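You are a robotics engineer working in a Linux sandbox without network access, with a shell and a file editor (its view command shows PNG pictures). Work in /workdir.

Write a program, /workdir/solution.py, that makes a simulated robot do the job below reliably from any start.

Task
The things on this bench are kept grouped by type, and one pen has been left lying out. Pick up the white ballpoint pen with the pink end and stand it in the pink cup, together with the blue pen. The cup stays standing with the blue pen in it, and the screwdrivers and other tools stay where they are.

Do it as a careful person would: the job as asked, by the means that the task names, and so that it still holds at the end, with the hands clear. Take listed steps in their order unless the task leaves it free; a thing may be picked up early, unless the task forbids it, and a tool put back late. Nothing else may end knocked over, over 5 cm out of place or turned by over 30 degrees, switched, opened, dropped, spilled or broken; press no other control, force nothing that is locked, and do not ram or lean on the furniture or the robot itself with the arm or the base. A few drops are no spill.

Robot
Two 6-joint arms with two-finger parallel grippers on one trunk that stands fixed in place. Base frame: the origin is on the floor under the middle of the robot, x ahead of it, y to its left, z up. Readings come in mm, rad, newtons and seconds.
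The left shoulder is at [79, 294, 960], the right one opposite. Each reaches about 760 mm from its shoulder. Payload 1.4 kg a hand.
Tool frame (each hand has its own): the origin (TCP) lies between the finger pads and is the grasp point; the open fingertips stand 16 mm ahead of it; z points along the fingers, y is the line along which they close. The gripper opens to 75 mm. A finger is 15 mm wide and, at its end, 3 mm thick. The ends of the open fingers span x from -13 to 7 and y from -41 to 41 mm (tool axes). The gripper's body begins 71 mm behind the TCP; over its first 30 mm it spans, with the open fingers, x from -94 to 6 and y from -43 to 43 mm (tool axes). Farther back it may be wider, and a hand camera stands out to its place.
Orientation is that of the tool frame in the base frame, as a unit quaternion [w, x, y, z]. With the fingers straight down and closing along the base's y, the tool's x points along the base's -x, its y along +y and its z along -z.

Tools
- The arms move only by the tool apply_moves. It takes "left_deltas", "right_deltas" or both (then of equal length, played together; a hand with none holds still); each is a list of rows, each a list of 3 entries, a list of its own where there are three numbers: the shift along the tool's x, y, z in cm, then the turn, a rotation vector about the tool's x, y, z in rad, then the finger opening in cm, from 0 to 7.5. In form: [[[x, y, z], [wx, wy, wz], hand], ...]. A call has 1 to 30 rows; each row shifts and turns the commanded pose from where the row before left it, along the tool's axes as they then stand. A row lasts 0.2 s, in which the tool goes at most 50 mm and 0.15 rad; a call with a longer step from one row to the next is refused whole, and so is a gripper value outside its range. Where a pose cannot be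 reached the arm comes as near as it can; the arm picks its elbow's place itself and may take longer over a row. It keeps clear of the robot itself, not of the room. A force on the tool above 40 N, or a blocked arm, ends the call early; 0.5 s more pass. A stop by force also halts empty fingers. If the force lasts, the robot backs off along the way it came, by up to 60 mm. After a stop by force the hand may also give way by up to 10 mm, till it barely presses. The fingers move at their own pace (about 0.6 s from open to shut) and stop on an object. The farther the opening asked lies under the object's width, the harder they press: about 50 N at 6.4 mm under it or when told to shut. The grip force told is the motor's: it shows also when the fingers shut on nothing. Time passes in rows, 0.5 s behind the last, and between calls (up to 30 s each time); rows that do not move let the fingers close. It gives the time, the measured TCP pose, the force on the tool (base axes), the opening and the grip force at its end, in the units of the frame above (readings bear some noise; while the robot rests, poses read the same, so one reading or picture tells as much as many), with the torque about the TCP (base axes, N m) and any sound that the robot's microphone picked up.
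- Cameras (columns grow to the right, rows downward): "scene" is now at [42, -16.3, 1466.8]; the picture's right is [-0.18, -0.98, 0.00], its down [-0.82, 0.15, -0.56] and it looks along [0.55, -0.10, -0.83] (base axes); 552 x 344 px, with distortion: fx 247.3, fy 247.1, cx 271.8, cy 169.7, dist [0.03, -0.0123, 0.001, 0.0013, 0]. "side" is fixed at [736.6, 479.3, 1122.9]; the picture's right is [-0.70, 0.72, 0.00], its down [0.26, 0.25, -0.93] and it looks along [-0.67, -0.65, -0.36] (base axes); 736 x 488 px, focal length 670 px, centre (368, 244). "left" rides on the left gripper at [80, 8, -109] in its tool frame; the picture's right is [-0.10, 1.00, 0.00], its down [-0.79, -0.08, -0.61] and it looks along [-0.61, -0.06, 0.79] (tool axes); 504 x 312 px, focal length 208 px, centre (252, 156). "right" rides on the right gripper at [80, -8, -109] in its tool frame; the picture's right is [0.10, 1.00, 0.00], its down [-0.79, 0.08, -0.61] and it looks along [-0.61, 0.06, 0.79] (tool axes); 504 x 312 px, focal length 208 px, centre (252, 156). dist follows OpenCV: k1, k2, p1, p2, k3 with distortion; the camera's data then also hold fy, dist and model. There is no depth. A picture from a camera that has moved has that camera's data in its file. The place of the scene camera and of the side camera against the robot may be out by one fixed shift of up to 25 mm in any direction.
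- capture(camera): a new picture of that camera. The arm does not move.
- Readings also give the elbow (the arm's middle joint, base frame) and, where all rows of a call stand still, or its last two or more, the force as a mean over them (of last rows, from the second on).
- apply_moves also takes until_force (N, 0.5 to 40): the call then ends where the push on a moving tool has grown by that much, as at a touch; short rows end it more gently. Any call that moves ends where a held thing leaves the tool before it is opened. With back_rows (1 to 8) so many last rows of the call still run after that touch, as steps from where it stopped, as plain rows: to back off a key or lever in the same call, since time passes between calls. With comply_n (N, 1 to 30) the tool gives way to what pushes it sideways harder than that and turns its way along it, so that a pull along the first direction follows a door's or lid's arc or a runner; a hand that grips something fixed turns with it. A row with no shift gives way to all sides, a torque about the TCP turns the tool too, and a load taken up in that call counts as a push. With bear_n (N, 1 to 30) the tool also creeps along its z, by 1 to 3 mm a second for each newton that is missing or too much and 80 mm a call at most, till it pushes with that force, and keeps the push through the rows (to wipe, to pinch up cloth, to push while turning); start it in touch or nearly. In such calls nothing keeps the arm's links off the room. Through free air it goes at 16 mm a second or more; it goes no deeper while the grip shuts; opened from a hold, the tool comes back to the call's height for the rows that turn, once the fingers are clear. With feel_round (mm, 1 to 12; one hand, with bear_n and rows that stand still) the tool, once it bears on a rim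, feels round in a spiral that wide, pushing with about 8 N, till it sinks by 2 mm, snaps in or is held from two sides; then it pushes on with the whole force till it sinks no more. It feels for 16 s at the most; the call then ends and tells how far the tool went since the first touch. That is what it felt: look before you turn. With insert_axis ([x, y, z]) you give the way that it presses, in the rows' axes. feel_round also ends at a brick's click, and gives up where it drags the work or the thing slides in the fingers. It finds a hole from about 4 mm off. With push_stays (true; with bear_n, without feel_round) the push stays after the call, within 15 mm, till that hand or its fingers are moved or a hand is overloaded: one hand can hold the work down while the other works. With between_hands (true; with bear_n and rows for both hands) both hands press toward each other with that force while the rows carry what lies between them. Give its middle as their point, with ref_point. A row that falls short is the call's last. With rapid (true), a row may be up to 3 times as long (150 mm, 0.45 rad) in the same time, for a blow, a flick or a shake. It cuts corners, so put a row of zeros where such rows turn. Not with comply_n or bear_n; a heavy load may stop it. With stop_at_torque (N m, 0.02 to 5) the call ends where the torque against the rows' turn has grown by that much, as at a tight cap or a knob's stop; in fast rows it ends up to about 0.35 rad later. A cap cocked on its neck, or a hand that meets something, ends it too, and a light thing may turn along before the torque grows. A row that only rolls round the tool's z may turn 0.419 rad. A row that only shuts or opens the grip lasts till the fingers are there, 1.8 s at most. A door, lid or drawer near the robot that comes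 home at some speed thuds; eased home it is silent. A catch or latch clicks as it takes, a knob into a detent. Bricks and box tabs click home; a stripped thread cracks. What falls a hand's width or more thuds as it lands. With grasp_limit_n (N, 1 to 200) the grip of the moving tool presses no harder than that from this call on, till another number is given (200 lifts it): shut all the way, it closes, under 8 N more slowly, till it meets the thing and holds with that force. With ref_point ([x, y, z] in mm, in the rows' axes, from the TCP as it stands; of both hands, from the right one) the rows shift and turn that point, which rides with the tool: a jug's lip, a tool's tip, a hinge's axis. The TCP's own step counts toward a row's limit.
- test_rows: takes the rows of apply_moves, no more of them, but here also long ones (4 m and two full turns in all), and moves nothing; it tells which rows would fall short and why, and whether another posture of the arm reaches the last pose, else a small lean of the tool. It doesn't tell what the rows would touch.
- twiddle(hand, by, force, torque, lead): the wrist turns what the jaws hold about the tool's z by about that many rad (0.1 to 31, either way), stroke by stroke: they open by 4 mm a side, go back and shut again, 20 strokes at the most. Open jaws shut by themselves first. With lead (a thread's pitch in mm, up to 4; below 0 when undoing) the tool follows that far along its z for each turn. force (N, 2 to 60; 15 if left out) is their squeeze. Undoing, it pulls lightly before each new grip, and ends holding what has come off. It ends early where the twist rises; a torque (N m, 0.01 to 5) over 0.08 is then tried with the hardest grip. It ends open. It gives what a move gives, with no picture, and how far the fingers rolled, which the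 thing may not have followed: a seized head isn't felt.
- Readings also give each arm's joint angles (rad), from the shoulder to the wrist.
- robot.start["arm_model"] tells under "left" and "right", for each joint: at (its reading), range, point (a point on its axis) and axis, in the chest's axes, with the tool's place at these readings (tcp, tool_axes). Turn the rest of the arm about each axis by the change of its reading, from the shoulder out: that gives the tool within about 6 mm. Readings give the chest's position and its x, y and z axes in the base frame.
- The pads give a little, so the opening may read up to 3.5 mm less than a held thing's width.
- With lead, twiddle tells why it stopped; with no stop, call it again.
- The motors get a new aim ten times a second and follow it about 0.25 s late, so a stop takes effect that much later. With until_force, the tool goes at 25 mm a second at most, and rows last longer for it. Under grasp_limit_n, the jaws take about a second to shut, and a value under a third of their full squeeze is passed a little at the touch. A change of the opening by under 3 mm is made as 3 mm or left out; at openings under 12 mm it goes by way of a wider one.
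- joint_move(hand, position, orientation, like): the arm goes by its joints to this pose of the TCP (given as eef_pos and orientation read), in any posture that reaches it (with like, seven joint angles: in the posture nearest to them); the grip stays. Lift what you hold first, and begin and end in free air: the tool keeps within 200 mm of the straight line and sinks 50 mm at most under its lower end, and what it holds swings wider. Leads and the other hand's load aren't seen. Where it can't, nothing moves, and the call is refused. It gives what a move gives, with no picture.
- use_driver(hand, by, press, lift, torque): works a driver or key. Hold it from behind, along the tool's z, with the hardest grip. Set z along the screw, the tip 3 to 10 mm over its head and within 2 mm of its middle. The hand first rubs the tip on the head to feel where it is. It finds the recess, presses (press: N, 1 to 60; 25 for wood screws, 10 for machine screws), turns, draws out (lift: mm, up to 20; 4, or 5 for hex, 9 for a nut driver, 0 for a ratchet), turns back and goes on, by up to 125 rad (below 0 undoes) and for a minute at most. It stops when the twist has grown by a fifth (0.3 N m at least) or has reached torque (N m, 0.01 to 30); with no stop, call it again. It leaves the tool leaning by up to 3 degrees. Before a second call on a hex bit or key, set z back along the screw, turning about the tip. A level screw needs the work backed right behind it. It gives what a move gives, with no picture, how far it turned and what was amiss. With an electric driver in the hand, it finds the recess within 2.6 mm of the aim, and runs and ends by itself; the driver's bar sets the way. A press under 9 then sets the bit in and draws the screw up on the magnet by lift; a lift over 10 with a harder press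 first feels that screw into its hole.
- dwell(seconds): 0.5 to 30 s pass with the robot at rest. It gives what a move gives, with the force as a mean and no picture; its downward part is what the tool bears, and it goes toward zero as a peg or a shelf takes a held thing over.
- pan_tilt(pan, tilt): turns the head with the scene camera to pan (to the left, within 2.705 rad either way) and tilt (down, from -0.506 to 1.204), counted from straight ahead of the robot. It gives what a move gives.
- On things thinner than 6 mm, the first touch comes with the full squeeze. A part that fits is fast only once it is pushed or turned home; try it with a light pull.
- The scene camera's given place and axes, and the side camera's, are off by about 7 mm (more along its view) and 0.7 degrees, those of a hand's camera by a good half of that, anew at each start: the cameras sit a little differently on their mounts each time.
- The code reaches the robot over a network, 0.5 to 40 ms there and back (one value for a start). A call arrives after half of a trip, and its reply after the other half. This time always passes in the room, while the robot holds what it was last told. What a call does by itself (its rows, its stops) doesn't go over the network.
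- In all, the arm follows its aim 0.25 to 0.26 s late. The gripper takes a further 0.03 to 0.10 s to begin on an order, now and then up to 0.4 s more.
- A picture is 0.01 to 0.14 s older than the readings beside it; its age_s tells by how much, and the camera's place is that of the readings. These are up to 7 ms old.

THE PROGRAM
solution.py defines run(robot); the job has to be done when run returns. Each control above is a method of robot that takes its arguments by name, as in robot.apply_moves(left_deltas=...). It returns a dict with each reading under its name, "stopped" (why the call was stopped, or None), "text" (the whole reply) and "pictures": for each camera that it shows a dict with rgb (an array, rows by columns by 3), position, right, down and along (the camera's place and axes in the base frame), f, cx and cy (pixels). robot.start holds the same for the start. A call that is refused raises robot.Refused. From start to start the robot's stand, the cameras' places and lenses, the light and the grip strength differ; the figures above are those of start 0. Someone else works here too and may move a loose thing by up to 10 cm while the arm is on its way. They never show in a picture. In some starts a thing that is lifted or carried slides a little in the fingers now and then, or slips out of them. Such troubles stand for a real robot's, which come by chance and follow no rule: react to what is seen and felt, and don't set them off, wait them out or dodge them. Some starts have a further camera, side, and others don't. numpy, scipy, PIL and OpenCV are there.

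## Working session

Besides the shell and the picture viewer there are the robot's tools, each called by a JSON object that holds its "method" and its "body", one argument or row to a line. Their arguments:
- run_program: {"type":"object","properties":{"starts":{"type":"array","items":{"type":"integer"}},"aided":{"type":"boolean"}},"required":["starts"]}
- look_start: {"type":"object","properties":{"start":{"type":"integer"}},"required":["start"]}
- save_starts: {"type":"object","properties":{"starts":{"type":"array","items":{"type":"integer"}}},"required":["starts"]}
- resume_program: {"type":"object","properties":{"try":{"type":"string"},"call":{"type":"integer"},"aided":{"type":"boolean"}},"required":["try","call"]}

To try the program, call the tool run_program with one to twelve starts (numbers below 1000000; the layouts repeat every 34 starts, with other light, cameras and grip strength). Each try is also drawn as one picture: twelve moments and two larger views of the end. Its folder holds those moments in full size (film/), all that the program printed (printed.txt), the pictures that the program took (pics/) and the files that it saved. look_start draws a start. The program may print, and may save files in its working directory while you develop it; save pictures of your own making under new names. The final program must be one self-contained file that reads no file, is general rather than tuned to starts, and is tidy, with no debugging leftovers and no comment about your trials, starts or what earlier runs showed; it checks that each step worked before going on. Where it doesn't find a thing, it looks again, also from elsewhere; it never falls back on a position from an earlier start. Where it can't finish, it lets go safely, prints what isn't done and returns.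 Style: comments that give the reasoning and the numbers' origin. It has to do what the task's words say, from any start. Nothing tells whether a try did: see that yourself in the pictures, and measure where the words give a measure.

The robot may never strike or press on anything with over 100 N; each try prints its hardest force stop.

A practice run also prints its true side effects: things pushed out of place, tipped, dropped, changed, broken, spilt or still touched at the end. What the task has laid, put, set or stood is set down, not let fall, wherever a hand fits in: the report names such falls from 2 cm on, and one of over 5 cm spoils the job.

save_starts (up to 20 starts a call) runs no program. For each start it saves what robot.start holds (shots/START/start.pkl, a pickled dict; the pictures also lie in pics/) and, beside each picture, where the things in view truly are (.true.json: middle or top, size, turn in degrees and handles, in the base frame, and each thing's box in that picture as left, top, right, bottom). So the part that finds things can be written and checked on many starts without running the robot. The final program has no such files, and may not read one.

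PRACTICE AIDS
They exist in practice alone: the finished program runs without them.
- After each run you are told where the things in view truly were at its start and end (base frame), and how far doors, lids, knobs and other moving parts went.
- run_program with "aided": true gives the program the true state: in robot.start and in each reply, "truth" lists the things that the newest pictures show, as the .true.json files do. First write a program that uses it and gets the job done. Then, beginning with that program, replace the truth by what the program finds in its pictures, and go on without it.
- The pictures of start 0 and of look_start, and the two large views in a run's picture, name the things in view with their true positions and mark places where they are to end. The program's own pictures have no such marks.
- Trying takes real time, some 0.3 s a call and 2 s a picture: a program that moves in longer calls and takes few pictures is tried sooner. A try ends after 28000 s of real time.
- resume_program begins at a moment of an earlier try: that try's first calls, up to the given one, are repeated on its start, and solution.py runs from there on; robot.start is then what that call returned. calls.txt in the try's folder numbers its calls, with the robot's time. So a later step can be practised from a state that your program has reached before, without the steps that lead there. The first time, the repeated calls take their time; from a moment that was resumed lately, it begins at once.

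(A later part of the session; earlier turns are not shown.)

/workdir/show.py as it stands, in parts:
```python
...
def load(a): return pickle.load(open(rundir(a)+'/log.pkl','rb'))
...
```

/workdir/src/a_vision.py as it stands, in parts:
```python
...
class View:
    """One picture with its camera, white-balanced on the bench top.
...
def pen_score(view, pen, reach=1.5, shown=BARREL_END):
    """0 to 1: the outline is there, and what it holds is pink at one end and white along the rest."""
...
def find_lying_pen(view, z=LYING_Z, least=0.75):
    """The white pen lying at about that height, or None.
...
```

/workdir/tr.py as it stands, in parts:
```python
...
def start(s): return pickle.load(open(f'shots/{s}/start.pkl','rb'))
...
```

```bash
cd /workdir && ls shots/0 shots/0/pics && python3 - <<'E'
import json
print(json.load(open(__import__('glob').glob('/workdir/shots/0/pics/*scene*.true.json')[0]))if True else '')
E
```

```text
shots/0:
pics
start.pkl

shots/0/pics:
000_left.json
000_left.png
000_left.true.json
000_right.json
000_right.png
000_right.true.json
000_scene.json
000_scene.png
000_scene.true.json
000_side.json
000_side.png
000_side.true.json
{'time_s': 0.0, 'things': [{'name': 'ballpoint pen', 'centre': [351.0, -7.0, 768.0], 'size': [11.0, 11.0, 140.0], 'yaw': -90.0, 'tilt': 90, 'foot_top_z': [763.0, 774.0], 'box': [247, 191, 257, 234]}, {'name': 'cup', 'top': [410.0, 150.0, 764.0], 'size': [27.0, 27.0], 'yaw': -90.0}, {'name': 'gel pen', 'centre': [404.0, 162.0, 815.0], 'size': [10.0, 10.0, 112.0], 'yaw': -96.0, 'tilt': 27, 'foot_top_z': [762.0, 868.0], 'box': [176, 194, 199, 200]}, {'name': 'near clamp screw', 'centre': [336.0, 243.0, 772.0], 'handles': [[333.0, 243.0, 772.0]], 'moves': 'turns', 'axis': [0.99, 0.13, 0.0], 'pivot': [348.0, 245.0, 772.0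], 'now': -0.0, 'shut_open': [-3240.0, 3240.0], 'box': [160, 225, 167, 234]}, {'name': 'pen cup', 'centre': [410.0, 150.0, 790.0], 'size': [51.0, 50.0, 60.0], 'yaw': -90.0, 'tilt': 0, 'foot_top_z': [760.0, 820.0], 'box': [184, 187, 204, 209]}, {'name': 'near holder jaw', 'centre': [384.0, 250.0, 776.0], 'moves': 'slides', 'axis': [0.99, 0.13, 0.0], 'now': 0.0, 'shut_open': [-18.0, 18.0], 'box': [155, 210, 169, 219]}, {'name': 'board holder', 'centre': [418.0, 265.0, 770.0], 'size': [95.0, 143.0, 20.0], 'yaw': -83.0, 'tilt': 0, 'foot_top_z': [760.0, 780.0], 'box': [141, 183, 178, 234]}, {'name': 'far holder jaw', 'centre': [453.0, 258.0, 776.0], 'moves': 'slides', 'axis': [-0.99, -0.13, 0.0], 'now': 0.0, 'shut_open': [-18.0, 18.0], 'box': [153, 191, 167, 199]}, {'name': 'speaker module', 'centre': [332.0, -76.0, 771.0], 'size': [70.0, 18.0, 2.0], 'yaw': -99.0, 'tilt': 4, 'foot_top_z': [768.0, 773.0], 'box': [263, 209, 286, 216]}, {'name': 'dropper cap', 'centre': [498.0, 107.0, 809.0], 'size': [14.0, 13.0, 21.0], 'yaw': -90.0, 'tilt': 0, 'foot_top_z': [798.0, 819.0], 'box': [205, 167, 210, 173]}, {'name': 'foam scrap', 'centre': [447.0, 98.0, 761.0], 'size': [7.0, 11.0, 2.0], 'yaw': -90.0, 'tilt': 0, 'foot_top_z': [760.0, 762.0]}, {'name': 'far clamp screw', 'centre': [502.0, 265.0, 772.0], 'handles': [[505.0, 265.0, 772.0]], 'moves': 'turns', 'axis': [-0.99, -0.13, 0.0], 'pivot': [490.0, 263.0, 772.0], 'now': 0.0, 'shut_open': [-3240.0, 3240.0], 'box': [156, 179, 162, 184]}, {'name': 'glue remover bottle', 'centre': [498.0, 107.0, 779.0], 'size': [23.0, 23.0, 38.0], 'yaw': -90.0, 'tilt': 0, 'foot_top_z': [760.0, 798.0], 'box': [205, 170, 214, 180]}, {'name': 'ribbon cable', 'centre': [389.0, -83.0, 774.0], 'size': [14.0, 110.0, 3.0], 'yaw': -99.0, 'tilt': 4, 'foot_top_z':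 [769.0, 779.0], 'box': [271, 188, 277, 209]}, {'name': 'phone battery', 'centre': [394.0, -86.0, 773.0], 'size': [63.0, 100.0, 4.0], 'yaw': -99.0, 'tilt': 4, 'foot_top_z': [767.0, 779.0], 'box': [264, 186, 285, 209]}, {'name': 'opened phone', 'centre': [401.0, -87.0, 772.0], 'size': [75.0, 162.0, 7.0], 'yaw': -99.0, 'tilt': 4, 'foot_top_z': [763.0, 781.0], 'box': [262, 170, 287, 217]}]}
```

```bash
cd /workdir && cat > t26.py <<'E'
import pickle,json,numpy as np,solution as S
for st in range(40):
    s=pickle.load(open(f'shots/{st}/start.pkl','rb'))
    tr=[t for t in json.load(open(f'shots/{st}/pics/000_scene.true.json'))['things'] if t['name']=='ballpoint pen'][0]['centre']
    out=[]
    for c in ('right','left','scene'):
        v=S.View(s['pictures'][c]); p=S.find_lying_pen(v)
        out.append('   -      ' if p is None else f"{S.pen_score(v,p):.2f}/{np.linalg.norm((p.end+p.axis*70-tr)[:2]):4.0f} ")
    print(st,*out)
E
time python3 t26.py
```

```text
0 1.00/  20  1.00/   9  1.00/  16 
1 1.00/  11  1.00/   8  1.00/  16 
2 1.00/  10  1.00/  21  1.00/   2 
3 1.00/  37  1.00/  17  1.00/  16 
4 1.00/  17  1.00/  16  1.00/  35 
5    -          -       1.00/  10 
6 1.00/   6  1.00/  16  1.00/  17 
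7 0.76/   3  1.00/   7  1.00/   9 
8 1.00/   8  1.00/  17  1.00/   4 
9 1.00/  25     -       1.00/   4 
10 1.00/  13  1.00/   1  1.00/   3 
11    -          -       1.00/  23 
12 1.00/  11  1.00/  16  1.00/  13 
13    -       1.00/   7  1.00/  12 
14 1.00/  10     -       1.00/  15 
15 1.00/  14  1.00/   4  1.00/  12 
16 1.00/  12  1.00/  16  1.00/  25 
17 1.00/  12     -       1.00/  14 
18    -       1.00/  28  1.00/   6 
19 1.00/  14  1.00/  14  1.00/   2 
20    -       1.00/  16  1.00/  14 
21    -       1.00/   9  1.00/  23 
22 1.00/  16  1.00/   4  1.00/  23 
23 1.00/  25  1.00/  31  1.00/  14 
24    -          -       1.00/  18 
25 0.76/  19  1.00/   7  1.00/   8 
26    -       1.00/  15  1.00/  12 
27 1.00/  10     -       1.00/  19 
28 0.82/   6     -       1.00/  14 
29 1.00/   6  0.79/  20  1.00/  16 
30 0.79/   4  0.79/   4  1.00/  13 
31 1.00/  25     -       1.00/   8 
32 1.00/  14  0.79/  18  1.00/  11 
33 0.79/   6  1.00/   5  1.00/   8 
34 1.00/  20  1.00/   7  1.00/   7 
35 1.00/   5  1.00/   3  1.00/  17 
36 1.00/  10  1.00/  12  1.00/   6 
37 1.00/  36  1.00/  12  1.00/  22 
38 1.00/   7  1.00/   6  1.00/   9 
39 1.00/   9  1.00/  10  1.00/  14 
real	1m4.832s
user	1m4.011s
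sys	0m0.151s
```

{"method": "run_program", "body": {
  "starts": [68034,68037,123420,123423,85001,85004,170006,170012,424242,555555,654321,908070]
}}

```text
start 68034: the program ran to its end; ended at 65 s after 64 calls; force stops 0; side effects: none; picture: runs/022_start68034/film.png
truly, at the start (base frame, mm): ballpoint pen middle [351.0, -7.0, 768.0], turned -90.0 degrees; cup top [410.0, 150.0, 764.0], turned -90.0 degrees; speaker module middle [332.0, -76.0, 771.0], turned -99.0 degrees; ribbon cable middle [389.0, -83.0, 774.0], turned -99.0 degrees; gel pen middle [404.0, 162.0, 815.0], turned -96.0 degrees; phone battery middle [394.0, -86.0, 773.0], turned -99.0 degrees; opened phone middle [401.0, -87.0, 772.0], turned -99.0 degrees; repair mat middle [401.0, -74.0, 761.0], turned -88.0 degrees; near clamp screw middle [336.0, 243.0, 772.0], turned to -0.0 degrees (shut -3240.0, open 3240.0); leg of the blue tweezers middle [336.0, -192.0, 768.0], turned to -0.0 degrees (shut 0.0, open 4.0); near holder jaw middle [384.0, 250.0, 776.0], slid to 0.0 (shut -18.0, open 18.0); board cover middle [456.0, -96.0, 779.0], turned -99.0 degrees; pen cup middle [410.0, 150.0, 790.0], turned -90.0 degrees; tweezers middle [344.0, -187.0, 768.0], turned -123.0 degrees; precision screwdriver middle [426.0, -181.0, 768.0], turned -90.0 degrees; phone back cover middle [462.0, -44.0, 767.0], turned -87.0 degrees
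truly, at the end (base frame, mm): ballpoint pen middle [391.0, 156.0, 826.0], turned 109.0 degrees; cup top [410.0, 150.0, 764.0], turned -90.0 degrees; temperature down key middle [343.0, -323.0, 868.0], slid to -0.0 (shut 0.0, open 2.0); temperature up key middle [333.0, -345.0, 868.0], slid to -0.0 (shut 0.0, open 2.0); air flow dial middle [333.0, -332.0, 834.0], turned to 120.0 degrees (shut 0.0, open 240.0); warm preset key middle [320.0, -374.0, 868.0], slid to -0.0 (shut 0.0, open 2.0); gel pen middle [404.0, 162.0, 815.0], turned -97.0 degrees; near clamp screw middle [336.0, 243.0, 772.0], turned to -0.0 degrees (shut -3240.0, open 3240.0); tweezers middle [344.0, -187.0, 768.0], turned -123.0 degrees; leg of the blue tweezers middle [336.0, -192.0, 768.0], turned to -0.0 degrees (shut 0.0, open 4.0); station power switch middle [318.0, -373.0, 829.0], turned to 12.0 degrees (shut -12.0, open 12.0); near holder jaw middle [384.0, 250.0, 776.0], slid to 0.0 (shut -18.0, open 18.0); pen cup middle [410.0, 150.0, 790.0], turned -90.0 degrees; glue wad middle [381.0, -243.0, 763.0], turned -91.0 degrees; speaker module middle [332.0, -76.0, 771.0], turned -99.0 degrees; tape scrap middle [369.0, 127.0, 760.0], turned -90.0 degrees
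truly, parts that move: near clamp screw turns from -3240 (shut) to 3240 (open) degrees: -0 at the start, -0 to -0 on the way, -0 at the end; leg of the blue tweezers turns from 0 (shut) to 4 (open) degrees: -0 at the start, -0 to -0 on the way, -0 at the end; near holder jaw slides from -18 (shut) to 18 (open) mm: 0 at the start, 0 to 0 on the way, 0 at the end; air flow dial turns from 0 (shut) to 240 (open) degrees: 120 at the start, 120 to 120 on the way, 120 at the end; station power switch turns from -12 (shut) to 12 (open) degrees: 12 at the start, 12 to 12 on the way, 12 at the end; far holder jaw slides from -18 (shut) to 18 (open) mm: 0 at the start, 0 to 0 on the way, 0 at the end; temperature down key slides from 0 (shut) to 2 (open) mm: -0 at the start, -0 to -0 on the way, -0 at the end; temperature up key slides from 0 (shut) to 2 (open) mm: -0 at the start, -0 to -0 on the way, -0 at the end
Done: the white pen stands in the cup with the blue pen.

start 68037: the program ran to its end; ended at 66 s after 66 calls; force stops 0; side effects: none; picture: runs/022_start68037/film.png
truly, at the start (base frame, mm): ballpoint pen middle [351.0, -7.0, 768.0], turned -90.0 degrees; cup top [410.0, 150.0, 764.0], turned -90.0 degrees; gel pen middle [404.0, 162.0, 815.0], turned -96.0 degrees; speaker module middle [332.0, -76.0, 771.0], turned -99.0 degrees; near clamp screw middle [336.0, 243.0, 772.0], turned to -0.0 degrees (shut -3240.0, open 3240.0); pen cup middle [410.0, 150.0, 790.0], turned -90.0 degrees; ribbon cable middle [389.0, -83.0, 774.0], turned -99.0 degrees; phone battery middle [394.0, -86.0, 773.0], turned -99.0 degrees; near holder jaw middle [384.0, 250.0, 776.0], slid to 0.0 (shut -18.0, open 18.0); opened phone middle [401.0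, -87.0, 772.0], turned -99.0 degrees; leg of the blue tweezers middle [336.0, -192.0, 768.0], turned to -0.0 degrees (shut 0.0, open 4.0); repair mat middle [401.0, -74.0, 761.0], turned -88.0 degrees; tweezers middle [344.0, -187.0, 768.0], turned -123.0 degrees; board holder middle [418.0, 265.0, 770.0], turned -83.0 degrees; board cover middle [456.0, -96.0, 779.0], turned -99.0 degrees; precision screwdriver middle [426.0, -181.0, 768.0], turned -90.0 degrees
truly, at the end (base frame, mm): ballpoint pen middle [392.0, 157.0, 826.0], turned -174.0 degrees; cup top [410.0, 150.0, 764.0], turned -90.0 degrees; temperature down key middle [343.0, -323.0, 868.0], slid to -0.0 (shut 0.0, open 2.0); temperature up key middle [333.0, -345.0, 868.0], slid to -0.0 (shut 0.0, open 2.0); warm preset key middle [320.0, -374.0, 868.0], slid to -0.0 (shut 0.0, open 2.0); air flow dial middle [333.0, -332.0, 834.0], turned to 120.0 degrees (shut 0.0, open 240.0); gel pen middle [404.0, 163.0, 815.0], turned -96.0 degrees; station power switch middle [318.0, -373.0, 829.0], turned to 12.0 degrees (shut -12.0, open 12.0); near clamp screw middle [336.0, 243.0, 772.0], turned to -0.0 degrees (shut -3240.0, open 3240.0); tweezers middle [344.0, -187.0, 768.0], turned -123.0 degrees; leg of the blue tweezers middle [336.0, -192.0, 768.0], turned to -0.0 degrees (shut 0.0, open 4.0); near holder jaw middle [384.0, 250.0, 776.0], slid to 0.0 (shut -18.0, open 18.0); pen cup middle [410.0, 150.0, 790.0], turned -90.0 degrees; glue wad middle [381.0, -243.0, 763.0], turned -91.0 degrees; hot air station middle [388.0, -401.0, 843.0], turned -114.0 degrees; hot air handpiece middle [330.0, -438.0, 854.0], turned -108.0 degrees
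truly, parts that move: near clamp screw turns from -3240 (shut) to 3240 (open) degrees: -0 at the start, -0 to -0 on the way, -0 at the end; near holder jaw slides from -18 (shut) to 18 (open) mm: 0 at the start, 0 to 0 on the way, 0 at the end; leg of the blue tweezers turns from 0 (shut) to 4 (open) degrees: -0 at the start, -0 to -0 on the way, -0 at the end; temperature down key slides from 0 (shut) to 2 (open) mm: -0 at the start, -0 to -0 on the way, -0 at the end; temperature up key slides from 0 (shut) to 2 (open) mm: -0 at the start, -0 to -0 on the way, -0 at the end; warm preset key slides from 0 (shut) to 2 (open) mm: -0 at the start, -0 to -0 on the way, -0 at the end; air flow dial turns from 0 (shut) to 240 (open) degrees: 120 at the start, 120 to 120 on the way, 120 at the end; station power switch turns from -12 (shut) to 12 (open) degrees: 12 at the start, 12 to 12 on the way, 12 at the end
Done: the white pen stands in the cup with the blue pen.

start 123420: the program ran to its end; ended at 64 s after 62 calls; force stops 0; side effects: none; picture: runs/022_start123420/film.png
truly, at the start (base frame, mm): ballpoint pen middle [351.0, -7.0, 768.0], turned -90.0 degrees; cup top [410.0, 150.0, 764.0], turned -90.0 degrees; gel pen middle [404.0, 162.0, 815.0], turned -96.0 degrees; near holder jaw middle [384.0, 250.0, 776.0], slid to 0.0 (shut -18.0, open 18.0); speaker module middle [332.0, -76.0, 771.0], turned -99.0 degrees; near clamp screw middle [336.0, 243.0, 772.0], turned to -0.0 degrees (shut -3240.0, open 3240.0); pen cup middle [410.0, 150.0, 790.0], turned -90.0 degrees; ribbon cable middle [389.0, -83.0, 774.0], turned -99.0 degrees; phone battery middle [394.0, -86.0, 773.0], turned -99.0 degrees; board holder middle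 [418.0, 265.0, 770.0], turned -83.0 degrees; far holder jaw middle [453.0, 258.0, 776.0], slid to 0.0 (shut -18.0, open 18.0); opened phone middle [401.0, -87.0, 772.0], turned -99.0 degrees; repair mat middle [401.0, -74.0, 761.0], turned -88.0 degrees; leg of the blue tweezers middle [336.0, -192.0, 768.0], turned to -0.0 degrees (shut 0.0, open 4.0); tweezers middle [344.0, -187.0, 768.0], turned -123.0 degrees; board cover middle [456.0, -96.0, 779.0], turned -99.0 degrees
truly, at the end (base frame, mm): ballpoint pen middle [391.0, 156.0, 826.0], turned 134.0 degrees; cup top [410.0, 150.0, 764.0], turned -90.0 degrees; temperature down key middle [343.0, -323.0, 868.0], slid to -0.0 (shut 0.0, open 2.0); temperature up key middle [333.0, -345.0, 868.0], slid to -0.0 (shut 0.0, open 2.0); air flow dial middle [333.0, -332.0, 834.0], turned to 120.0 degrees (shut 0.0, open 240.0); warm preset key middle [320.0, -374.0, 868.0], slid to -0.0 (shut 0.0, open 2.0); gel pen middle [405.0, 163.0, 815.0], turned -92.0 degrees; near clamp screw middle [336.0, 243.0, 772.0], turned to -0.0 degrees (shut -3240.0, open 3240.0); tweezers middle [344.0, -187.0, 768.0], turned -123.0 degrees; leg of the blue tweezers middle [336.0, -192.0, 768.0], turned to -0.0 degrees (shut 0.0, open 4.0); station power switch middle [318.0, -373.0, 829.0], turned to 12.0 degrees (shut -12.0, open 12.0); near holder jaw middle [384.0, 250.0, 776.0], slid to 0.0 (shut -18.0, open 18.0); pen cup middle [410.0, 150.0, 790.0], turned -90.0 degrees; glue wad middle [381.0, -244.0, 763.0], turned -92.0 degrees; speaker module middle [332.0, -76.0, 771.0], turned -99.0 degrees; tape scrap middle [369.0, 127.0, 760.0], turned -90.0 degrees
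truly, parts that move: near holder jaw slides from -18 (shut) to 18 (open) mm: 0 at the start, 0 to 0 on the way, 0 at the end; near clamp screw turns from -3240 (shut) to 3240 (open) degrees: -0 at the start, -0 to -0 on the way, -0 at the end; far holder jaw slides from -18 (shut) to 18 (open) mm: 0 at the start, 0 to 0 on the way, 0 at the end; leg of the blue tweezers turns from 0 (shut) to 4 (open) degrees: -0 at the start, -0 to -0 on the way, -0 at the end; temperature down key slides from 0 (shut) to 2 (open) mm: -0 at the start, -0 to -0 on the way, -0 at the end; temperature up key slides from 0 (shut) to 2 (open) mm: -0 at the start, -0 to -0 on the way, -0 at the end; air flow dial turns from 0 (shut) to 240 (open) degrees: 120 at the start, 120 to 120 on the way, 120 at the end; warm preset key slides from 0 (shut) to 2 (open) mm: -0 at the start, -0 to -0 on the way, -0 at the end
Done: the white pen stands in the cup with the blue pen.

start 123423: the program ran to its end; ended at 65 s after 63 calls; force stops 0; side effects: none; picture: runs/022_start123423/film.png
truly, at the start (base frame, mm): ballpoint pen middle [351.0, -7.0, 768.0], turned -90.0 degrees; cup top [410.0, 150.0, 764.0], turned -90.0 degrees; gel pen middle [404.0, 162.0, 815.0], turned -96.0 degrees; pen cup middle [410.0, 150.0, 790.0], turned -90.0 degrees; near clamp screw middle [336.0, 243.0, 772.0], turned to -0.0 degrees (shut -3240.0, open 3240.0); near holder jaw middle [384.0, 250.0, 776.0], slid to 0.0 (shut -18.0, open 18.0); board holder middle [418.0, 265.0, 770.0], turned -83.0 degrees; far holder jaw middle [453.0, 258.0, 776.0], slid to 0.0 (shut -18.0, open 18.0); speaker module middle [332.0, -76.0, 771.0], turned -99.0 degrees; dropper cap middle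 [498.0, 107.0, 809.0], turned -90.0 degrees; ribbon cable middle [389.0, -83.0, 774.0], turned -99.0 degrees; foam scrap middle [447.0, 98.0, 761.0], turned -90.0 degrees; phone battery middle [394.0, -86.0, 773.0], turned -99.0 degrees; leg of the blue tweezers middle [336.0, -192.0, 768.0], turned to -0.0 degrees (shut 0.0, open 4.0); opened phone middle [401.0, -87.0, 772.0], turned -99.0 degrees; tweezers middle [344.0, -187.0, 768.0], turned -123.0 degrees
truly, at the end (base frame, mm): ballpoint pen middle [393.0, 160.0, 826.0], turned 171.0 degrees; cup top [410.0, 150.0, 764.0], turned -90.0 degrees; temperature down key middle [343.0, -323.0, 868.0], slid to -0.0 (shut 0.0, open 2.0); temperature up key middle [333.0, -345.0, 868.0], slid to -0.0 (shut 0.0, open 2.0); warm preset key middle [320.0, -374.0, 868.0], slid to -0.0 (shut 0.0, open 2.0); air flow dial middle [333.0, -332.0, 834.0], turned to 120.0 degrees (shut 0.0, open 240.0); gel pen middle [405.0, 163.0, 815.0], turned -97.0 degrees; station power switch middle [318.0, -373.0, 829.0], turned to 12.0 degrees (shut -12.0, open 12.0); near clamp screw middle [336.0, 243.0, 772.0], turned to -0.0 degrees (shut -3240.0, open 3240.0); tweezers middle [344.0, -187.0, 768.0], turned -123.0 degrees; leg of the blue tweezers middle [336.0, -192.0, 768.0], turned to -0.0 degrees (shut 0.0, open 4.0); near holder jaw middle [384.0, 250.0, 776.0], slid to 0.0 (shut -18.0, open 18.0); pen cup middle [410.0, 150.0, 790.0], turned -90.0 degrees; glue wad middle [381.0, -243.0, 763.0], turned -91.0 degrees; hot air station middle [388.0, -401.0, 843.0], turned -114.0 degrees; hot air handpiece middle [330.0, -438.0, 854.0], turned -108.0 degrees
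truly, parts that move: near clamp screw turns from -3240 (shut) to 3240 (open) degrees: -0 at the start, -0 to -0 on the way, -0 at the end; near holder jaw slides from -18 (shut) to 18 (open) mm: 0 at the start, 0 to 0 on the way, 0 at the end; far holder jaw slides from -18 (shut) to 18 (open) mm: 0 at the start, 0 to 0 on the way, 0 at the end; leg of the blue tweezers turns from 0 (shut) to 4 (open) degrees: -0 at the start, -0 to -0 on the way, -0 at the end; temperature down key slides from 0 (shut) to 2 (open) mm: -0 at the start, -0 to -0 on the way, -0 at the end; temperature up key slides from 0 (shut) to 2 (open) mm: -0 at the start, -0 to -0 on the way, -0 at the end; warm preset key slides from 0 (shut) to 2 (open) mm: -0 at the start, -0 to -0 on the way, -0 at the end; air flow dial turns from 0 (shut) to 240 (open) degrees: 120 at the start, 120 to 120 on the way, 120 at the end
Done: the white pen stands in the cup with the blue pen.

start 85001: the program ran to its end; ended at 66 s after 64 calls; force stops 0; side effects: none; picture: runs/022_start85001/film.png
truly, at the start (base frame, mm): ballpoint pen middle [351.0, -107.0, 768.0], turned -90.0 degrees; cup top [410.0, 50.0, 764.0], turned -90.0 degrees; gel pen middle [404.0, 62.0, 815.0], turned -96.0 degrees; near clamp screw middle [336.0, 143.0, 772.0], turned to -0.0 degrees (shut -3240.0, open 3240.0); near holder jaw middle [384.0, 150.0, 776.0], slid to 0.0 (shut -18.0, open 18.0); pen cup middle [410.0, 50.0, 790.0], turned -90.0 degrees; board holder middle [418.0, 165.0, 770.0], turned -83.0 degrees; speaker module middle [332.0, -176.0, 771.0], turned -99.0 degrees; far holder jaw middle [453.0, 158.0, 776.0], slid to 0.0 (shut -18.0, open 18.0); ribbon cable middle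 [389.0, -183.0, 774.0], turned -99.0 degrees; phone battery middle [394.0, -186.0, 773.0], turned -99.0 degrees; opened phone middle [401.0, -187.0, 772.0], turned -99.0 degrees; repair mat middle [401.0, -174.0, 761.0], turned -88.0 degrees; leg of the blue tweezers middle [336.0, -292.0, 768.0], turned to -0.0 degrees (shut 0.0, open 4.0); foam scrap middle [447.0, -2.0, 761.0], turned -90.0 degrees; dropper cap middle [498.0, 7.0, 809.0], turned -90.0 degrees
truly, at the end (base frame, mm): ballpoint pen middle [392.0, 58.0, 826.0], turned 180.0 degrees; cup top [410.0, 50.0, 764.0], turned -90.0 degrees; speaker module middle [332.0, -176.0, 771.0], turned -99.0 degrees; near clamp screw middle [336.0, 143.0, 772.0], turned to -0.0 degrees (shut -3240.0, open 3240.0); ribbon cable middle [389.0, -184.0, 774.0], turned -99.0 degrees; phone battery middle [394.0, -186.0, 773.0], turned -99.0 degrees; leg of the blue tweezers middle [336.0, -292.0, 768.0], turned to -0.0 degrees (shut 0.0, open 4.0); near holder jaw middle [384.0, 150.0, 776.0], slid to 0.0 (shut -18.0, open 18.0); tweezers middle [344.0, -287.0, 768.0], turned -123.0 degrees; temperature down key middle [343.0, -423.0, 868.0], slid to -0.0 (shut 0.0, open 2.0); opened phone middle [401.0, -187.0, 772.0], turned -99.0 degrees; gel pen middle [405.0, 63.0, 814.0], turned -93.0 degrees; repair mat middle [401.0, -174.0, 761.0], turned -88.0 degrees; temperature up key middle [333.0, -445.0, 868.0], slid to -0.0 (shut 0.0, open 2.0); board holder middle [418.0, 165.0, 770.0], turned -83.0 degrees; precision screwdriver middle [426.0, -281.0, 768.0], turned -90.0 degrees
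truly, parts that move: near clamp screw turns from -3240 (shut) to 3240 (open) degrees: -0 at the start, -0 to -0 on the way, -0 at the end; near holder jaw slides from -18 (shut) to 18 (open) mm: 0 at the start, 0 to 0 on the way, 0 at the end; far holder jaw slides from -18 (shut) to 18 (open) mm: 0 at the start, 0 to 0 on the way, 0 at the end; leg of the blue tweezers turns from 0 (shut) to 4 (open) degrees: -0 at the start, -0 to -0 on the way, -0 at the end; temperature down key slides from 0 (shut) to 2 (open) mm: -0 at the start, -0 to -0 on the way, -0 at the end; air flow dial turns from 0 (shut) to 240 (open) degrees: 120 at the start, 120 to 120 on the way, 120 at the end; far clamp screw turns from -3240 (shut) to 3240 (open) degrees: 0 at the start, 0 to 0 on the way, 0 at the end; temperature up key slides from 0 (shut) to 2 (open) mm: -0 at the start, -0 to -0 on the way, -0 at the end
Done: the white pen stands in the cup with the blue pen.

start 85004: the program ran to its end; ended at 64 s after 62 calls; force stops 0; side effects: none; picture: runs/022_start85004/film.png
truly, at the start (base frame, mm): ballpoint pen middle [351.0, -107.0, 768.0], turned -90.0 degrees; cup top [410.0, 50.0, 764.0], turned -90.0 degrees; gel pen middle [404.0, 62.0, 815.0], turned -96.0 degrees; near clamp screw middle [336.0, 143.0, 772.0], turned to -0.0 degrees (shut -3240.0, open 3240.0); near holder jaw middle [384.0, 150.0, 776.0], slid to 0.0 (shut -18.0, open 18.0); pen cup middle [410.0, 50.0, 790.0], turned -90.0 degrees; board holder middle [418.0, 165.0, 770.0], turned -83.0 degrees; far holder jaw middle [453.0, 158.0, 776.0], slid to 0.0 (shut -18.0, open 18.0); speaker module middle [332.0, -176.0, 771.0], turned -99.0 degrees; dropper cap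 middle [498.0, 7.0, 809.0], turned -90.0 degrees; far clamp screw middle [502.0, 165.0, 772.0], turned to 0.0 degrees (shut -3240.0, open 3240.0); ribbon cable middle [389.0, -183.0, 774.0], turned -99.0 degrees; phone battery middle [394.0, -186.0, 773.0], turned -99.0 degrees; opened phone middle [401.0, -187.0, 772.0], turned -99.0 degrees; glue remover bottle middle [498.0, 7.0, 779.0], turned -90.0 degrees; leg of the blue tweezers middle [336.0, -292.0, 768.0], turned to -0.0 degrees (shut 0.0, open 4.0)
truly, at the end (base frame, mm): ballpoint pen middle [393.0, 59.0, 826.0], turned 82.0 degrees; cup top [410.0, 50.0, 764.0], turned -90.0 degrees; speaker module middle [332.0, -176.0, 771.0], turned -99.0 degrees; near clamp screw middle [336.0, 143.0, 772.0], turned to -0.0 degrees (shut -3240.0, open 3240.0); leg of the blue tweezers middle [336.0, -292.0, 768.0], turned to -0.0 degrees (shut 0.0, open 4.0); temperature down key middle [343.0, -423.0, 868.0], slid to -0.0 (shut 0.0, open 2.0); ribbon cable middle [389.0, -184.0, 774.0], turned -99.0 degrees; phone battery middle [394.0, -186.0, 773.0], turned -99.0 degrees; tweezers middle [344.0, -287.0, 768.0], turned -123.0 degrees; near holder jaw middle [384.0, 150.0, 776.0], slid to 0.0 (shut -18.0, open 18.0); opened phone middle [401.0, -187.0, 772.0], turned -99.0 degrees; temperature up key middle [333.0, -445.0, 868.0], slid to -0.0 (shut 0.0, open 2.0); gel pen middle [404.0, 62.0, 815.0], turned -95.0 degrees; repair mat middle [401.0, -174.0, 761.0], turned -88.0 degrees; air flow dial middle [333.0, -432.0, 834.0], turned to 120.0 degrees (shut 0.0, open 240.0); precision screwdriver middle [426.0, -281.0, 768.0], turned -90.0 degrees
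truly, parts that move: near clamp screw turns from -3240 (shut) to 3240 (open) degrees: -0 at the start, -0 to -0 on the way, -0 at the end; near holder jaw slides from -18 (shut) to 18 (open) mm: 0 at the start, 0 to 0 on the way, 0 at the end; far holder jaw slides from -18 (shut) to 18 (open) mm: 0 at the start, 0 to 0 on the way, 0 at the end; far clamp screw turns from -3240 (shut) to 3240 (open) degrees: 0 at the start, 0 to 0 on the way, 0 at the end; leg of the blue tweezers turns from 0 (shut) to 4 (open) degrees: -0 at the start, -0 to -0 on the way, -0 at the end; temperature down key slides from 0 (shut) to 2 (open) mm: -0 at the start, -0 to -0 on the way, -0 at the end; temperature up key slides from 0 (shut) to 2 (open) mm: -0 at the start, -0 to -0 on the way, -0 at the end; air flow dial turns from 0 (shut) to 240 (open) degrees: 120 at the start, 120 to 120 on the way, 120 at the end
Done: the white pen stands in the cup with the blue pen.

start 170006: the program ran to its end; ended at 67 s after 64 calls; force stops 0; side effects: none; picture: runs/022_start170006/film.png
truly, at the start (base frame, mm): ballpoint pen middle [351.0, -107.0, 768.0], turned -90.0 degrees; cup top [410.0, 50.0, 764.0], turned -90.0 degrees; gel pen middle [404.0, 62.0, 815.0], turned -96.0 degrees; ribbon cable middle [389.0, -183.0, 774.0], turned -99.0 degrees; speaker module middle [332.0, -176.0, 771.0], turned -99.0 degrees; phone battery middle [394.0, -186.0, 773.0], turned -99.0 degrees; near clamp screw middle [336.0, 143.0, 772.0], turned to -0.0 degrees (shut -3240.0, open 3240.0); opened phone middle [401.0, -187.0, 772.0], turned -99.0 degrees; near holder jaw middle [384.0, 150.0, 776.0], slid to 0.0 (shut -18.0, open 18.0); repair mat middle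 [401.0, -174.0, 761.0], turned -88.0 degrees; pen cup middle [410.0, 50.0, 790.0], turned -90.0 degrees; board cover middle [456.0, -196.0, 779.0], turned -99.0 degrees; glue tube middle [553.0, -155.0, 867.0], turned -90.0 degrees; phone back cover middle [461.0, -144.0, 767.0], turned -87.0 degrees; board holder middle [418.0, 165.0, 770.0], turned -83.0 degrees; leg of the blue tweezers middle [336.0, -292.0, 768.0], turned to -0.0 degrees (shut 0.0, open 4.0)
truly, at the end (base frame, mm): ballpoint pen middle [392.0, 58.0, 826.0], turned -179.0 degrees; cup top [410.0, 50.0, 764.0], turned -90.0 degrees; speaker module middle [332.0, -176.0, 771.0], turned -99.0 degrees; near clamp screw middle [336.0, 143.0, 772.0], turned to -0.0 degrees (shut -3240.0, open 3240.0); ribbon cable middle [389.0, -183.0, 774.0], turned -99.0 degrees; leg of the blue tweezers middle [336.0, -292.0, 768.0], turned to -0.0 degrees (shut 0.0, open 4.0); near holder jaw middle [384.0, 150.0, 776.0], slid to 0.0 (shut -18.0, open 18.0); phone battery middle [394.0, -186.0, 773.0], turned -99.0 degrees; temperature down key middle [343.0, -423.0, 868.0], slid to -0.0 (shut 0.0, open 2.0); tweezers middle [344.0, -287.0, 768.0], turned -123.0 degrees; opened phone middle [401.0, -187.0, 772.0], turned -99.0 degrees; gel pen middle [404.0, 63.0, 815.0], turned -97.0 degrees; temperature up key middle [333.0, -445.0, 868.0], slid to -0.0 (shut 0.0, open 2.0); repair mat middle [401.0, -174.0, 761.0], turned -88.0 degrees; board holder middle [418.0, 165.0, 770.0], turned -83.0 degrees; air flow dial middle [333.0, -432.0, 834.0], turned to 120.0 degrees (shut 0.0, open 240.0)
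truly, parts that move: near clamp screw turns from -3240 (shut) to 3240 (open) degrees: -0 at the start, -0 to -0 on the way, -0 at the end; near holder jaw slides from -18 (shut) to 18 (open) mm: 0 at the start, 0 to 0 on the way, 0 at the end; leg of the blue tweezers turns from 0 (shut) to 4 (open) degrees: -0 at the start, -0 to -0 on the way, -0 at the end; far holder jaw slides from -18 (shut) to 18 (open) mm: 0 at the start, 0 to 0 on the way, 0 at the end; temperature down key slides from 0 (shut) to 2 (open) mm: -0 at the start, -0 to -0 on the way, -0 at the end; far clamp screw turns from -3240 (shut) to 3240 (open) degrees: 0 at the start, 0 to 0 on the way, 0 at the end; temperature up key slides from 0 (shut) to 2 (open) mm: -0 at the start, -0 to -0 on the way, -0 at the end; air flow dial turns from 0 (shut) to 240 (open) degrees: 120 at the start, 120 to 120 on the way, 120 at the end
Done: the white pen stands in the cup with the blue pen.

start 170012: the program ran to its end; ended at 75 s after 78 calls; force stops 0; side effects: none; picture: runs/022_start170012/film.png
truly, at the start (base frame, mm): ballpoint pen middle [351.0, -107.0, 768.0], turned -90.0 degrees; cup top [410.0, 50.0, 764.0], turned -90.0 degrees; gel pen middle [404.0, 62.0, 815.0], turned -96.0 degrees; near clamp screw middle [336.0, 143.0, 772.0], turned to -0.0 degrees (shut -3240.0, open 3240.0); near holder jaw middle [384.0, 150.0, 776.0], slid to 0.0 (shut -18.0, open 18.0); pen cup middle [410.0, 50.0, 790.0], turned -90.0 degrees; speaker module middle [332.0, -176.0, 771.0], turned -99.0 degrees; ribbon cable middle [389.0, -183.0, 774.0], turned -99.0 degrees; phone battery middle [394.0, -186.0, 773.0], turned -99.0 degrees; board holder middle [418.0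, 165.0, 770.0], turned -83.0 degrees; opened phone middle [401.0, -187.0, 772.0], turned -99.0 degrees; far holder jaw middle [453.0, 158.0, 776.0], slid to 0.0 (shut -18.0, open 18.0); repair mat middle [401.0, -174.0, 761.0], turned -88.0 degrees; board cover middle [456.0, -196.0, 779.0], turned -99.0 degrees; glue tube middle [553.0, -155.0, 867.0], turned -90.0 degrees; leg of the blue tweezers middle [336.0, -292.0, 768.0], turned to -0.0 degrees (shut 0.0, open 4.0)
truly, at the end (base frame, mm): ballpoint pen middle [393.0, 60.0, 826.0], turned -139.0 degrees; cup top [410.0, 50.0, 764.0], turned -90.0 degrees; speaker module middle [332.0, -176.0, 771.0], turned -99.0 degrees; near clamp screw middle [336.0, 143.0, 772.0], turned to -0.0 degrees (shut -3240.0, open 3240.0); leg of the blue tweezers middle [336.0, -292.0, 768.0], turned to -0.0 degrees (shut 0.0, open 4.0); temperature down key middle [343.0, -423.0, 868.0], slid to -0.0 (shut 0.0, open 2.0); ribbon cable middle [389.0, -184.0, 774.0], turned -99.0 degrees; phone battery middle [394.0, -186.0, 773.0], turned -99.0 degrees; tweezers middle [344.0, -287.0, 768.0], turned -123.0 degrees; near holder jaw middle [384.0, 150.0, 776.0], slid to 0.0 (shut -18.0, open 18.0); opened phone middle [401.0, -187.0, 772.0], turned -99.0 degrees; gel pen middle [405.0, 63.0, 814.0], turned -88.0 degrees; temperature up key middle [333.0, -445.0, 868.0], slid to -0.0 (shut 0.0, open 2.0); repair mat middle [401.0, -174.0, 761.0], turned -88.0 degrees; volume key middle [408.0, -250.0, 764.0], turned -90.0 degrees; air flow dial middle [333.0, -432.0, 834.0], turned to 120.0 degrees (shut 0.0, open 240.0)
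truly, parts that move: near clamp screw turns from -3240 (shut) to 3240 (open) degrees: -0 at the start, -0 to -0 on the way, -0 at the end; near holder jaw slides from -18 (shut) to 18 (open) mm: 0 at the start, 0 to 0 on the way, 0 at the end; far holder jaw slides from -18 (shut) to 18 (open) mm: 0 at the start, 0 to 0 on the way, 0 at the end; leg of the blue tweezers turns from 0 (shut) to 4 (open) degrees: -0 at the start, -0 to -0 on the way, -0 at the end; temperature down key slides from 0 (shut) to 2 (open) mm: -0 at the start, -0 to -0 on the way, -0 at the end; temperature up key slides from 0 (shut) to 2 (open) mm: -0 at the start, -0 to -0 on the way, -0 at the end; far clamp screw turns from -3240 (shut) to 3240 (open) degrees: 0 at the start, 0 to 0 on the way, 0 at the end; air flow dial turns from 0 (shut) to 240 (open) degrees: 120 at the start, 120 to 120 on the way, 120 at the end
Done: the white pen stands in the cup with the blue pen.

start 424242: the program ran to its end; ended at 72 s after 71 calls; force stops 0; side effects: none; picture: runs/022_start424242/film.png
truly, at the start (base frame, mm): ballpoint pen middle [301.0, -57.0, 768.0], turned -90.0 degrees; cup top [360.0, 100.0, 764.0], turned -90.0 degrees; ribbon cable middle [339.0, -133.0, 774.0], turned -99.0 degrees; speaker module middle [282.0, -126.0, 771.0], turned -99.0 degrees; gel pen middle [354.0, 113.0, 815.0], turned -96.0 degrees; phone battery middle [344.0, -136.0, 773.0], turned -99.0 degrees; opened phone middle [351.0, -137.0, 772.0], turned -99.0 degrees; repair mat middle [351.0, -124.0, 761.0], turned -88.0 degrees; board cover middle [406.0, -146.0, 779.0], turned -99.0 degrees; near clamp screw middle [286.0, 193.0, 772.0], turned to -0.0 degrees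 (shut -3240.0, open 3240.0); pen cup middle [360.0, 100.0, 790.0], turned -90.0 degrees; near holder jaw middle [334.0, 200.0, 776.0], slid to 0.0 (shut -18.0, open 18.0); leg of the blue tweezers middle [286.0, -242.0, 768.0], turned to -0.0 degrees (shut 0.0, open 4.0); phone back cover middle [412.0, -94.0, 767.0], turned -87.0 degrees; glue tube middle [503.0, -105.0, 867.0], turned -90.0 degrees; precision screwdriver middle [376.0, -231.0, 768.0], turned -90.0 degrees
truly, at the end (base frame, mm): ballpoint pen middle [342.0, 107.0, 826.0], turned 115.0 degrees; cup top [360.0, 100.0, 764.0], turned -90.0 degrees; temperature down key middle [293.0, -373.0, 868.0], slid to -0.0 (shut 0.0, open 2.0); gel pen middle [354.0, 112.0, 815.0], turned -97.0 degrees; temperature up key middle [283.0, -395.0, 868.0], slid to -0.0 (shut 0.0, open 2.0); near clamp screw middle [286.0, 193.0, 772.0], turned to -0.0 degrees (shut -3240.0, open 3240.0); near holder jaw middle [334.0, 200.0, 776.0], slid to 0.0 (shut -18.0, open 18.0); leg of the blue tweezers middle [286.0, -242.0, 768.0], turned to -0.0 degrees (shut 0.0, open 4.0); tweezers middle [294.0, -237.0, 768.0], turned -123.0 degrees; air flow dial middle [283.0, -382.0, 834.0], turned to 120.0 degrees (shut 0.0, open 240.0); speaker module middle [282.0, -126.0, 771.0], turned -99.0 degrees; ribbon cable middle [339.0, -133.0, 774.0], turned -99.0 degrees; phone battery middle [344.0, -136.0, 773.0], turned -99.0 degrees; warm preset key middle [270.0, -424.0, 868.0], slid to -0.0 (shut 0.0, open 2.0); board holder middle [368.0, 215.0, 770.0], turned -83.0 degrees; precision screwdriver middle [376.0, -231.0, 768.0], turned -90.0 degrees
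truly, parts that move: near clamp screw turns from -3240 (shut) to 3240 (open) degrees: -0 at the start, -0 to -0 on the way, -0 at the end; near holder jaw slides from -18 (shut) to 18 (open) mm: 0 at the start, 0 to 0 on the way, 0 at the end; leg of the blue tweezers turns from 0 (shut) to 4 (open) degrees: -0 at the start, -0 to -0 on the way, -0 at the end; temperature down key slides from 0 (shut) to 2 (open) mm: -0 at the start, -0 to -0 on the way, -0 at the end; temperature up key slides from 0 (shut) to 2 (open) mm: -0 at the start, -0 to -0 on the way, -0 at the end; far holder jaw slides from -18 (shut) to 18 (open) mm: 0 at the start, 0 to 0 on the way, 0 at the end; air flow dial turns from 0 (shut) to 240 (open) degrees: 120 at the start, 120 to 120 on the way, 120 at the end; warm preset key slides from 0 (shut) to 2 (open) mm: -0 at the start, -0 to -0 on the way, -0 at the end
Done: the white pen stands in the cup with the blue pen.

start 555555: the program ran to its end; ended at 64 s after 61 calls; force stops 0; side effects: none; picture: runs/022_start555555/film.png
truly, at the start (base frame, mm): ballpoint pen middle [301.0, -57.0, 768.0], turned -90.0 degrees; cup top [360.0, 100.0, 764.0], turned -90.0 degrees; gel pen middle [354.0, 113.0, 815.0], turned -96.0 degrees; near holder jaw middle [334.0, 200.0, 776.0], slid to 0.0 (shut -18.0, open 18.0); far holder jaw middle [403.0, 208.0, 776.0], slid to 0.0 (shut -18.0, open 18.0); pen cup middle [360.0, 100.0, 790.0], turned -90.0 degrees; board holder middle [368.0, 215.0, 770.0], turned -83.0 degrees; near clamp screw middle [286.0, 193.0, 772.0], turned to -0.0 degrees (shut -3240.0, open 3240.0); far clamp screw middle [452.0, 215.0, 772.0], turned to 0.0 degrees (shut -3240.0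, open 3240.0); dropper cap middle [448.0, 57.0, 809.0], turned -90.0 degrees; wire offcut middle [431.0, 108.0, 761.0], turned -90.0 degrees; sim adapter box middle [482.0, 277.0, 776.0], turned -74.0 degrees; glue remover bottle middle [448.0, 57.0, 779.0], turned -90.0 degrees; dropper cap middle [495.0, 63.0, 811.0], turned -90.0 degrees; foam scrap middle [397.0, 48.0, 761.0], turned -90.0 degrees; tissue middle [553.0, 168.0, 824.0], its own corners [[500.0, 148.0, 766.0], [471.0, 179.0, 837.0], [601.0, 229.0, 848.0], [638.0, 155.0, 813.0]], 61% lying open
truly, at the end (base frame, mm): ballpoint pen middle [342.0, 108.0, 826.0], turned 127.0 degrees; cup top [360.0, 100.0, 764.0], turned -90.0 degrees; temperature down key middle [293.0, -373.0, 868.0], slid to -0.0 (shut 0.0, open 2.0); gel pen middle [355.0, 113.0, 815.0], turned -96.0 degrees; temperature up key middle [283.0, -395.0, 868.0], slid to -0.0 (shut 0.0, open 2.0); near clamp screw middle [286.0, 193.0, 772.0], turned to -0.0 degrees (shut -3240.0, open 3240.0); near holder jaw middle [334.0, 200.0, 776.0], slid to 0.0 (shut -18.0, open 18.0); leg of the blue tweezers middle [286.0, -242.0, 768.0], turned to -0.0 degrees (shut 0.0, open 4.0); air flow dial middle [283.0, -382.0, 834.0], turned to 120.0 degrees (shut 0.0, open 240.0); tweezers middle [294.0, -237.0, 768.0], turned -123.0 degrees; speaker module middle [282.0, -126.0, 771.0], turned -99.0 degrees; ribbon cable middle [339.0, -134.0, 774.0], turned -99.0 degrees; warm preset key middle [270.0, -424.0, 868.0], slid to -0.0 (shut 0.0, open 2.0); phone battery middle [344.0, -136.0, 773.0], turned -99.0 degrees; precision screwdriver middle [376.0, -231.0, 768.0], turned -90.0 degrees; pen cup middle [360.0, 100.0, 790.0], turned -90.0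 degrees
truly, parts that move: near holder jaw slides from -18 (shut) to 18 (open) mm: 0 at the start, 0 to 0 on the way, 0 at the end; far holder jaw slides from -18 (shut) to 18 (open) mm: 0 at the start, 0 to 0 on the way, 0 at the end; near clamp screw turns from -3240 (shut) to 3240 (open) degrees: -0 at the start, -0 to -0 on the way, -0 at the end; far clamp screw turns from -3240 (shut) to 3240 (open) degrees: 0 at the start, 0 to 0 on the way, 0 at the end; leg of the blue tweezers turns from 0 (shut) to 4 (open) degrees: -0 at the start, -0 to -0 on the way, -0 at the end; air flow dial turns from 0 (shut) to 240 (open) degrees: 120 at the start, 120 to 120 on the way, 120 at the end; pump dish slides from 0 (shut) to 7 (open) mm: -0 at the start, -0 to -0 on the way, -0 at the end; temperature down key slides from 0 (shut) to 2 (open) mm: -0 at the start, -0 to -0 on the way, -0 at the end
Done: the white pen stands in the cup with the blue pen.

start 654321: the program ran to its end; ended at 63 s after 61 calls; force stops 0; side effects: none; picture: runs/022_start654321/film.png
truly, at the start (base frame, mm): ballpoint pen middle [301.0, -57.0, 768.0], turned -90.0 degrees; cup top [360.0, 100.0, 764.0], turned -90.0 degrees; gel pen middle [354.0, 113.0, 815.0], turned -96.0 degrees; pen cup middle [360.0, 100.0, 790.0], turned -90.0 degrees; near holder jaw middle [334.0, 200.0, 776.0], slid to 0.0 (shut -18.0, open 18.0); far holder jaw middle [403.0, 208.0, 776.0], slid to 0.0 (shut -18.0, open 18.0); board holder middle [368.0, 215.0, 770.0], turned -83.0 degrees; near clamp screw middle [286.0, 193.0, 772.0], turned to -0.0 degrees (shut -3240.0, open 3240.0); dropper cap middle [448.0, 57.0, 809.0], turned -90.0 degrees; far clamp screw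 middle [452.0, 215.0, 772.0], turned to 0.0 degrees (shut -3240.0, open 3240.0); wire offcut middle [431.0, 108.0, 761.0], turned -90.0 degrees; dropper cap middle [495.0, 63.0, 811.0], turned -90.0 degrees; glue remover bottle middle [448.0, 57.0, 779.0], turned -90.0 degrees; speaker module middle [282.0, -126.0, 771.0], turned -99.0 degrees; tissue middle [553.0, 168.0, 824.0], its own corners [[500.0, 148.0, 766.0], [471.0, 179.0, 837.0], [601.0, 229.0, 848.0], [638.0, 155.0, 813.0]], 61% lying open; sim adapter box middle [482.0, 277.0, 776.0], turned -74.0 degrees
truly, at the end (base frame, mm): ballpoint pen middle [343.0, 110.0, 826.0], turned -139.0 degrees; cup top [360.0, 100.0, 764.0], turned -90.0 degrees; temperature down key middle [293.0, -373.0, 868.0], slid to -0.0 (shut 0.0, open 2.0); gel pen middle [355.0, 113.0, 814.0], turned -98.0 degrees; near clamp screw middle [286.0, 193.0, 772.0], turned to -0.0 degrees (shut -3240.0, open 3240.0); temperature up key middle [283.0, -395.0, 868.0], slid to -0.0 (shut 0.0, open 2.0); near holder jaw middle [334.0, 200.0, 776.0], slid to 0.0 (shut -18.0, open 18.0); leg of the blue tweezers middle [286.0, -242.0, 768.0], turned to -0.0 degrees (shut 0.0, open 4.0); tweezers middle [294.0, -237.0, 768.0], turned -123.0 degrees; air flow dial middle [283.0, -382.0, 834.0], turned to 120.0 degrees (shut 0.0, open 240.0); speaker module middle [282.0, -126.0, 771.0], turned -99.0 degrees; ribbon cable middle [339.0, -133.0, 774.0], turned -99.0 degrees; phone battery middle [344.0, -136.0, 773.0], turned -99.0 degrees; pen cup middle [360.0, 100.0, 790.0], turned -90.0 degrees; volume key middle [358.0, -200.0, 764.0], turned -90.0 degrees; opened phone middle [351.0, -137.0, 772.0], turned -99.0 degrees
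truly, parts that move: near holder jaw slides from -18 (shut) to 18 (open) mm: 0 at the start, 0 to 0 on the way, 0 at the end; far holder jaw slides from -18 (shut) to 18 (open) mm: 0 at the start, 0 to 0 on the way, 0 at the end; near clamp screw turns from -3240 (shut) to 3240 (open) degrees: -0 at the start, -0 to -0 on the way, -0 at the end; far clamp screw turns from -3240 (shut) to 3240 (open) degrees: 0 at the start, 0 to 0 on the way, 0 at the end; leg of the blue tweezers turns from 0 (shut) to 4 (open) degrees: -0 at the start, -0 to -0 on the way, -0 at the end; air flow dial turns from 0 (shut) to 240 (open) degrees: 120 at the start, 120 to 120 on the way, 120 at the end; temperature down key slides from 0 (shut) to 2 (open) mm: -0 at the start, -0 to -0 on the way, -0 at the end; temperature up key slides from 0 (shut) to 2 (open) mm: -0 at the start, -0 to -0 on the way, -0 at the end
Done: the white pen stands in the cup with the blue pen.

start 908070: the program ran to its end; ended at 69 s after 64 calls; force stops 0; side effects: none; picture: runs/022_start908070/film.png
truly, at the start (base frame, mm): ballpoint pen middle [301.0, -57.0, 768.0], turned -90.0 degrees; cup top [360.0, 100.0, 764.0], turned -90.0 degrees; gel pen middle [354.0, 113.0, 815.0], turned -96.0 degrees; near holder jaw middle [334.0, 200.0, 776.0], slid to 0.0 (shut -18.0, open 18.0); ribbon cable middle [339.0, -133.0, 774.0], turned -99.0 degrees; phone battery middle [344.0, -136.0, 773.0], turned -99.0 degrees; pen cup middle [360.0, 100.0, 790.0], turned -90.0 degrees; far holder jaw middle [403.0, 208.0, 776.0], slid to 0.0 (shut -18.0, open 18.0); speaker module middle [282.0, -126.0, 771.0], turned -99.0 degrees; opened phone middle [351.0, -137.0, 772.0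], turned -99.0 degrees; board holder middle [368.0, 215.0, 770.0], turned -83.0 degrees; near clamp screw middle [286.0, 193.0, 772.0], turned to -0.0 degrees (shut -3240.0, open 3240.0); repair mat middle [351.0, -124.0, 761.0], turned -88.0 degrees; board cover middle [406.0, -146.0, 779.0], turned -99.0 degrees; glue tube middle [503.0, -105.0, 867.0], turned -90.0 degrees; far clamp screw middle [452.0, 215.0, 772.0], turned to 0.0 degrees (shut -3240.0, open 3240.0)
truly, at the end (base frame, mm): ballpoint pen middle [343.0, 108.0, 826.0], turned 179.0 degrees; cup top [360.0, 100.0, 764.0], turned -90.0 degrees; temperature down key middle [293.0, -373.0, 868.0], slid to -0.0 (shut 0.0, open 2.0); gel pen middle [355.0, 113.0, 815.0], turned -96.0 degrees; temperature up key middle [283.0, -395.0, 868.0], slid to -0.0 (shut 0.0, open 2.0); near clamp screw middle [286.0, 193.0, 772.0], turned to -0.0 degrees (shut -3240.0, open 3240.0); near holder jaw middle [334.0, 200.0, 776.0], slid to 0.0 (shut -18.0, open 18.0); air flow dial middle [283.0, -382.0, 834.0], turned to 120.0 degrees (shut 0.0, open 240.0); leg of the blue tweezers middle [286.0, -242.0, 768.0], turned to -0.0 degrees (shut 0.0, open 4.0); tweezers middle [294.0, -237.0, 768.0], turned -123.0 degrees; warm preset key middle [270.0, -424.0, 868.0], slid to -0.0 (shut 0.0, open 2.0); speaker module middle [282.0, -126.0, 771.0], turned -99.0 degrees; ribbon cable middle [339.0, -134.0, 774.0], turned -99.0 degrees; phone battery middle [344.0, -136.0, 773.0], turned -99.0 degrees; precision screwdriver middle [376.0, -231.0, 768.0], turned -90.0 degrees; board holder middle [368.0, 215.0, 770.0], turned -83.0 degrees
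truly, parts that move: near holder jaw slides from -18 (shut) to 18 (open) mm: 0 at the start, 0 to 0 on the way, 0 at the end; far holder jaw slides from -18 (shut) to 18 (open) mm: 0 at the start, 0 to 0 on the way, 0 at the end; near clamp screw turns from -3240 (shut) to 3240 (open) degrees: -0 at the start, -0 to -0 on the way, -0 at the end; far clamp screw turns from -3240 (shut) to 3240 (open) degrees: 0 at the start, 0 to 0 on the way, 0 at the end; leg of the blue tweezers turns from 0 (shut) to 4 (open) degrees: -0 at the start, -0 to -0 on the way, -0 at the end; air flow dial turns from 0 (shut) to 240 (open) degrees: 120 at the start, 120 to 120 on the way, 120 at the end; pump dish slides from 0 (shut) to 7 (open) mm: -0 at the start, -0 to -0 on the way, -0 at the end; temperature up key slides from 0 (shut) to 2 (open) mm: -0 at the start, -0 to -0 on the way, -0 at the end
Done: the white pen stands in the cup with the blue pen.
```

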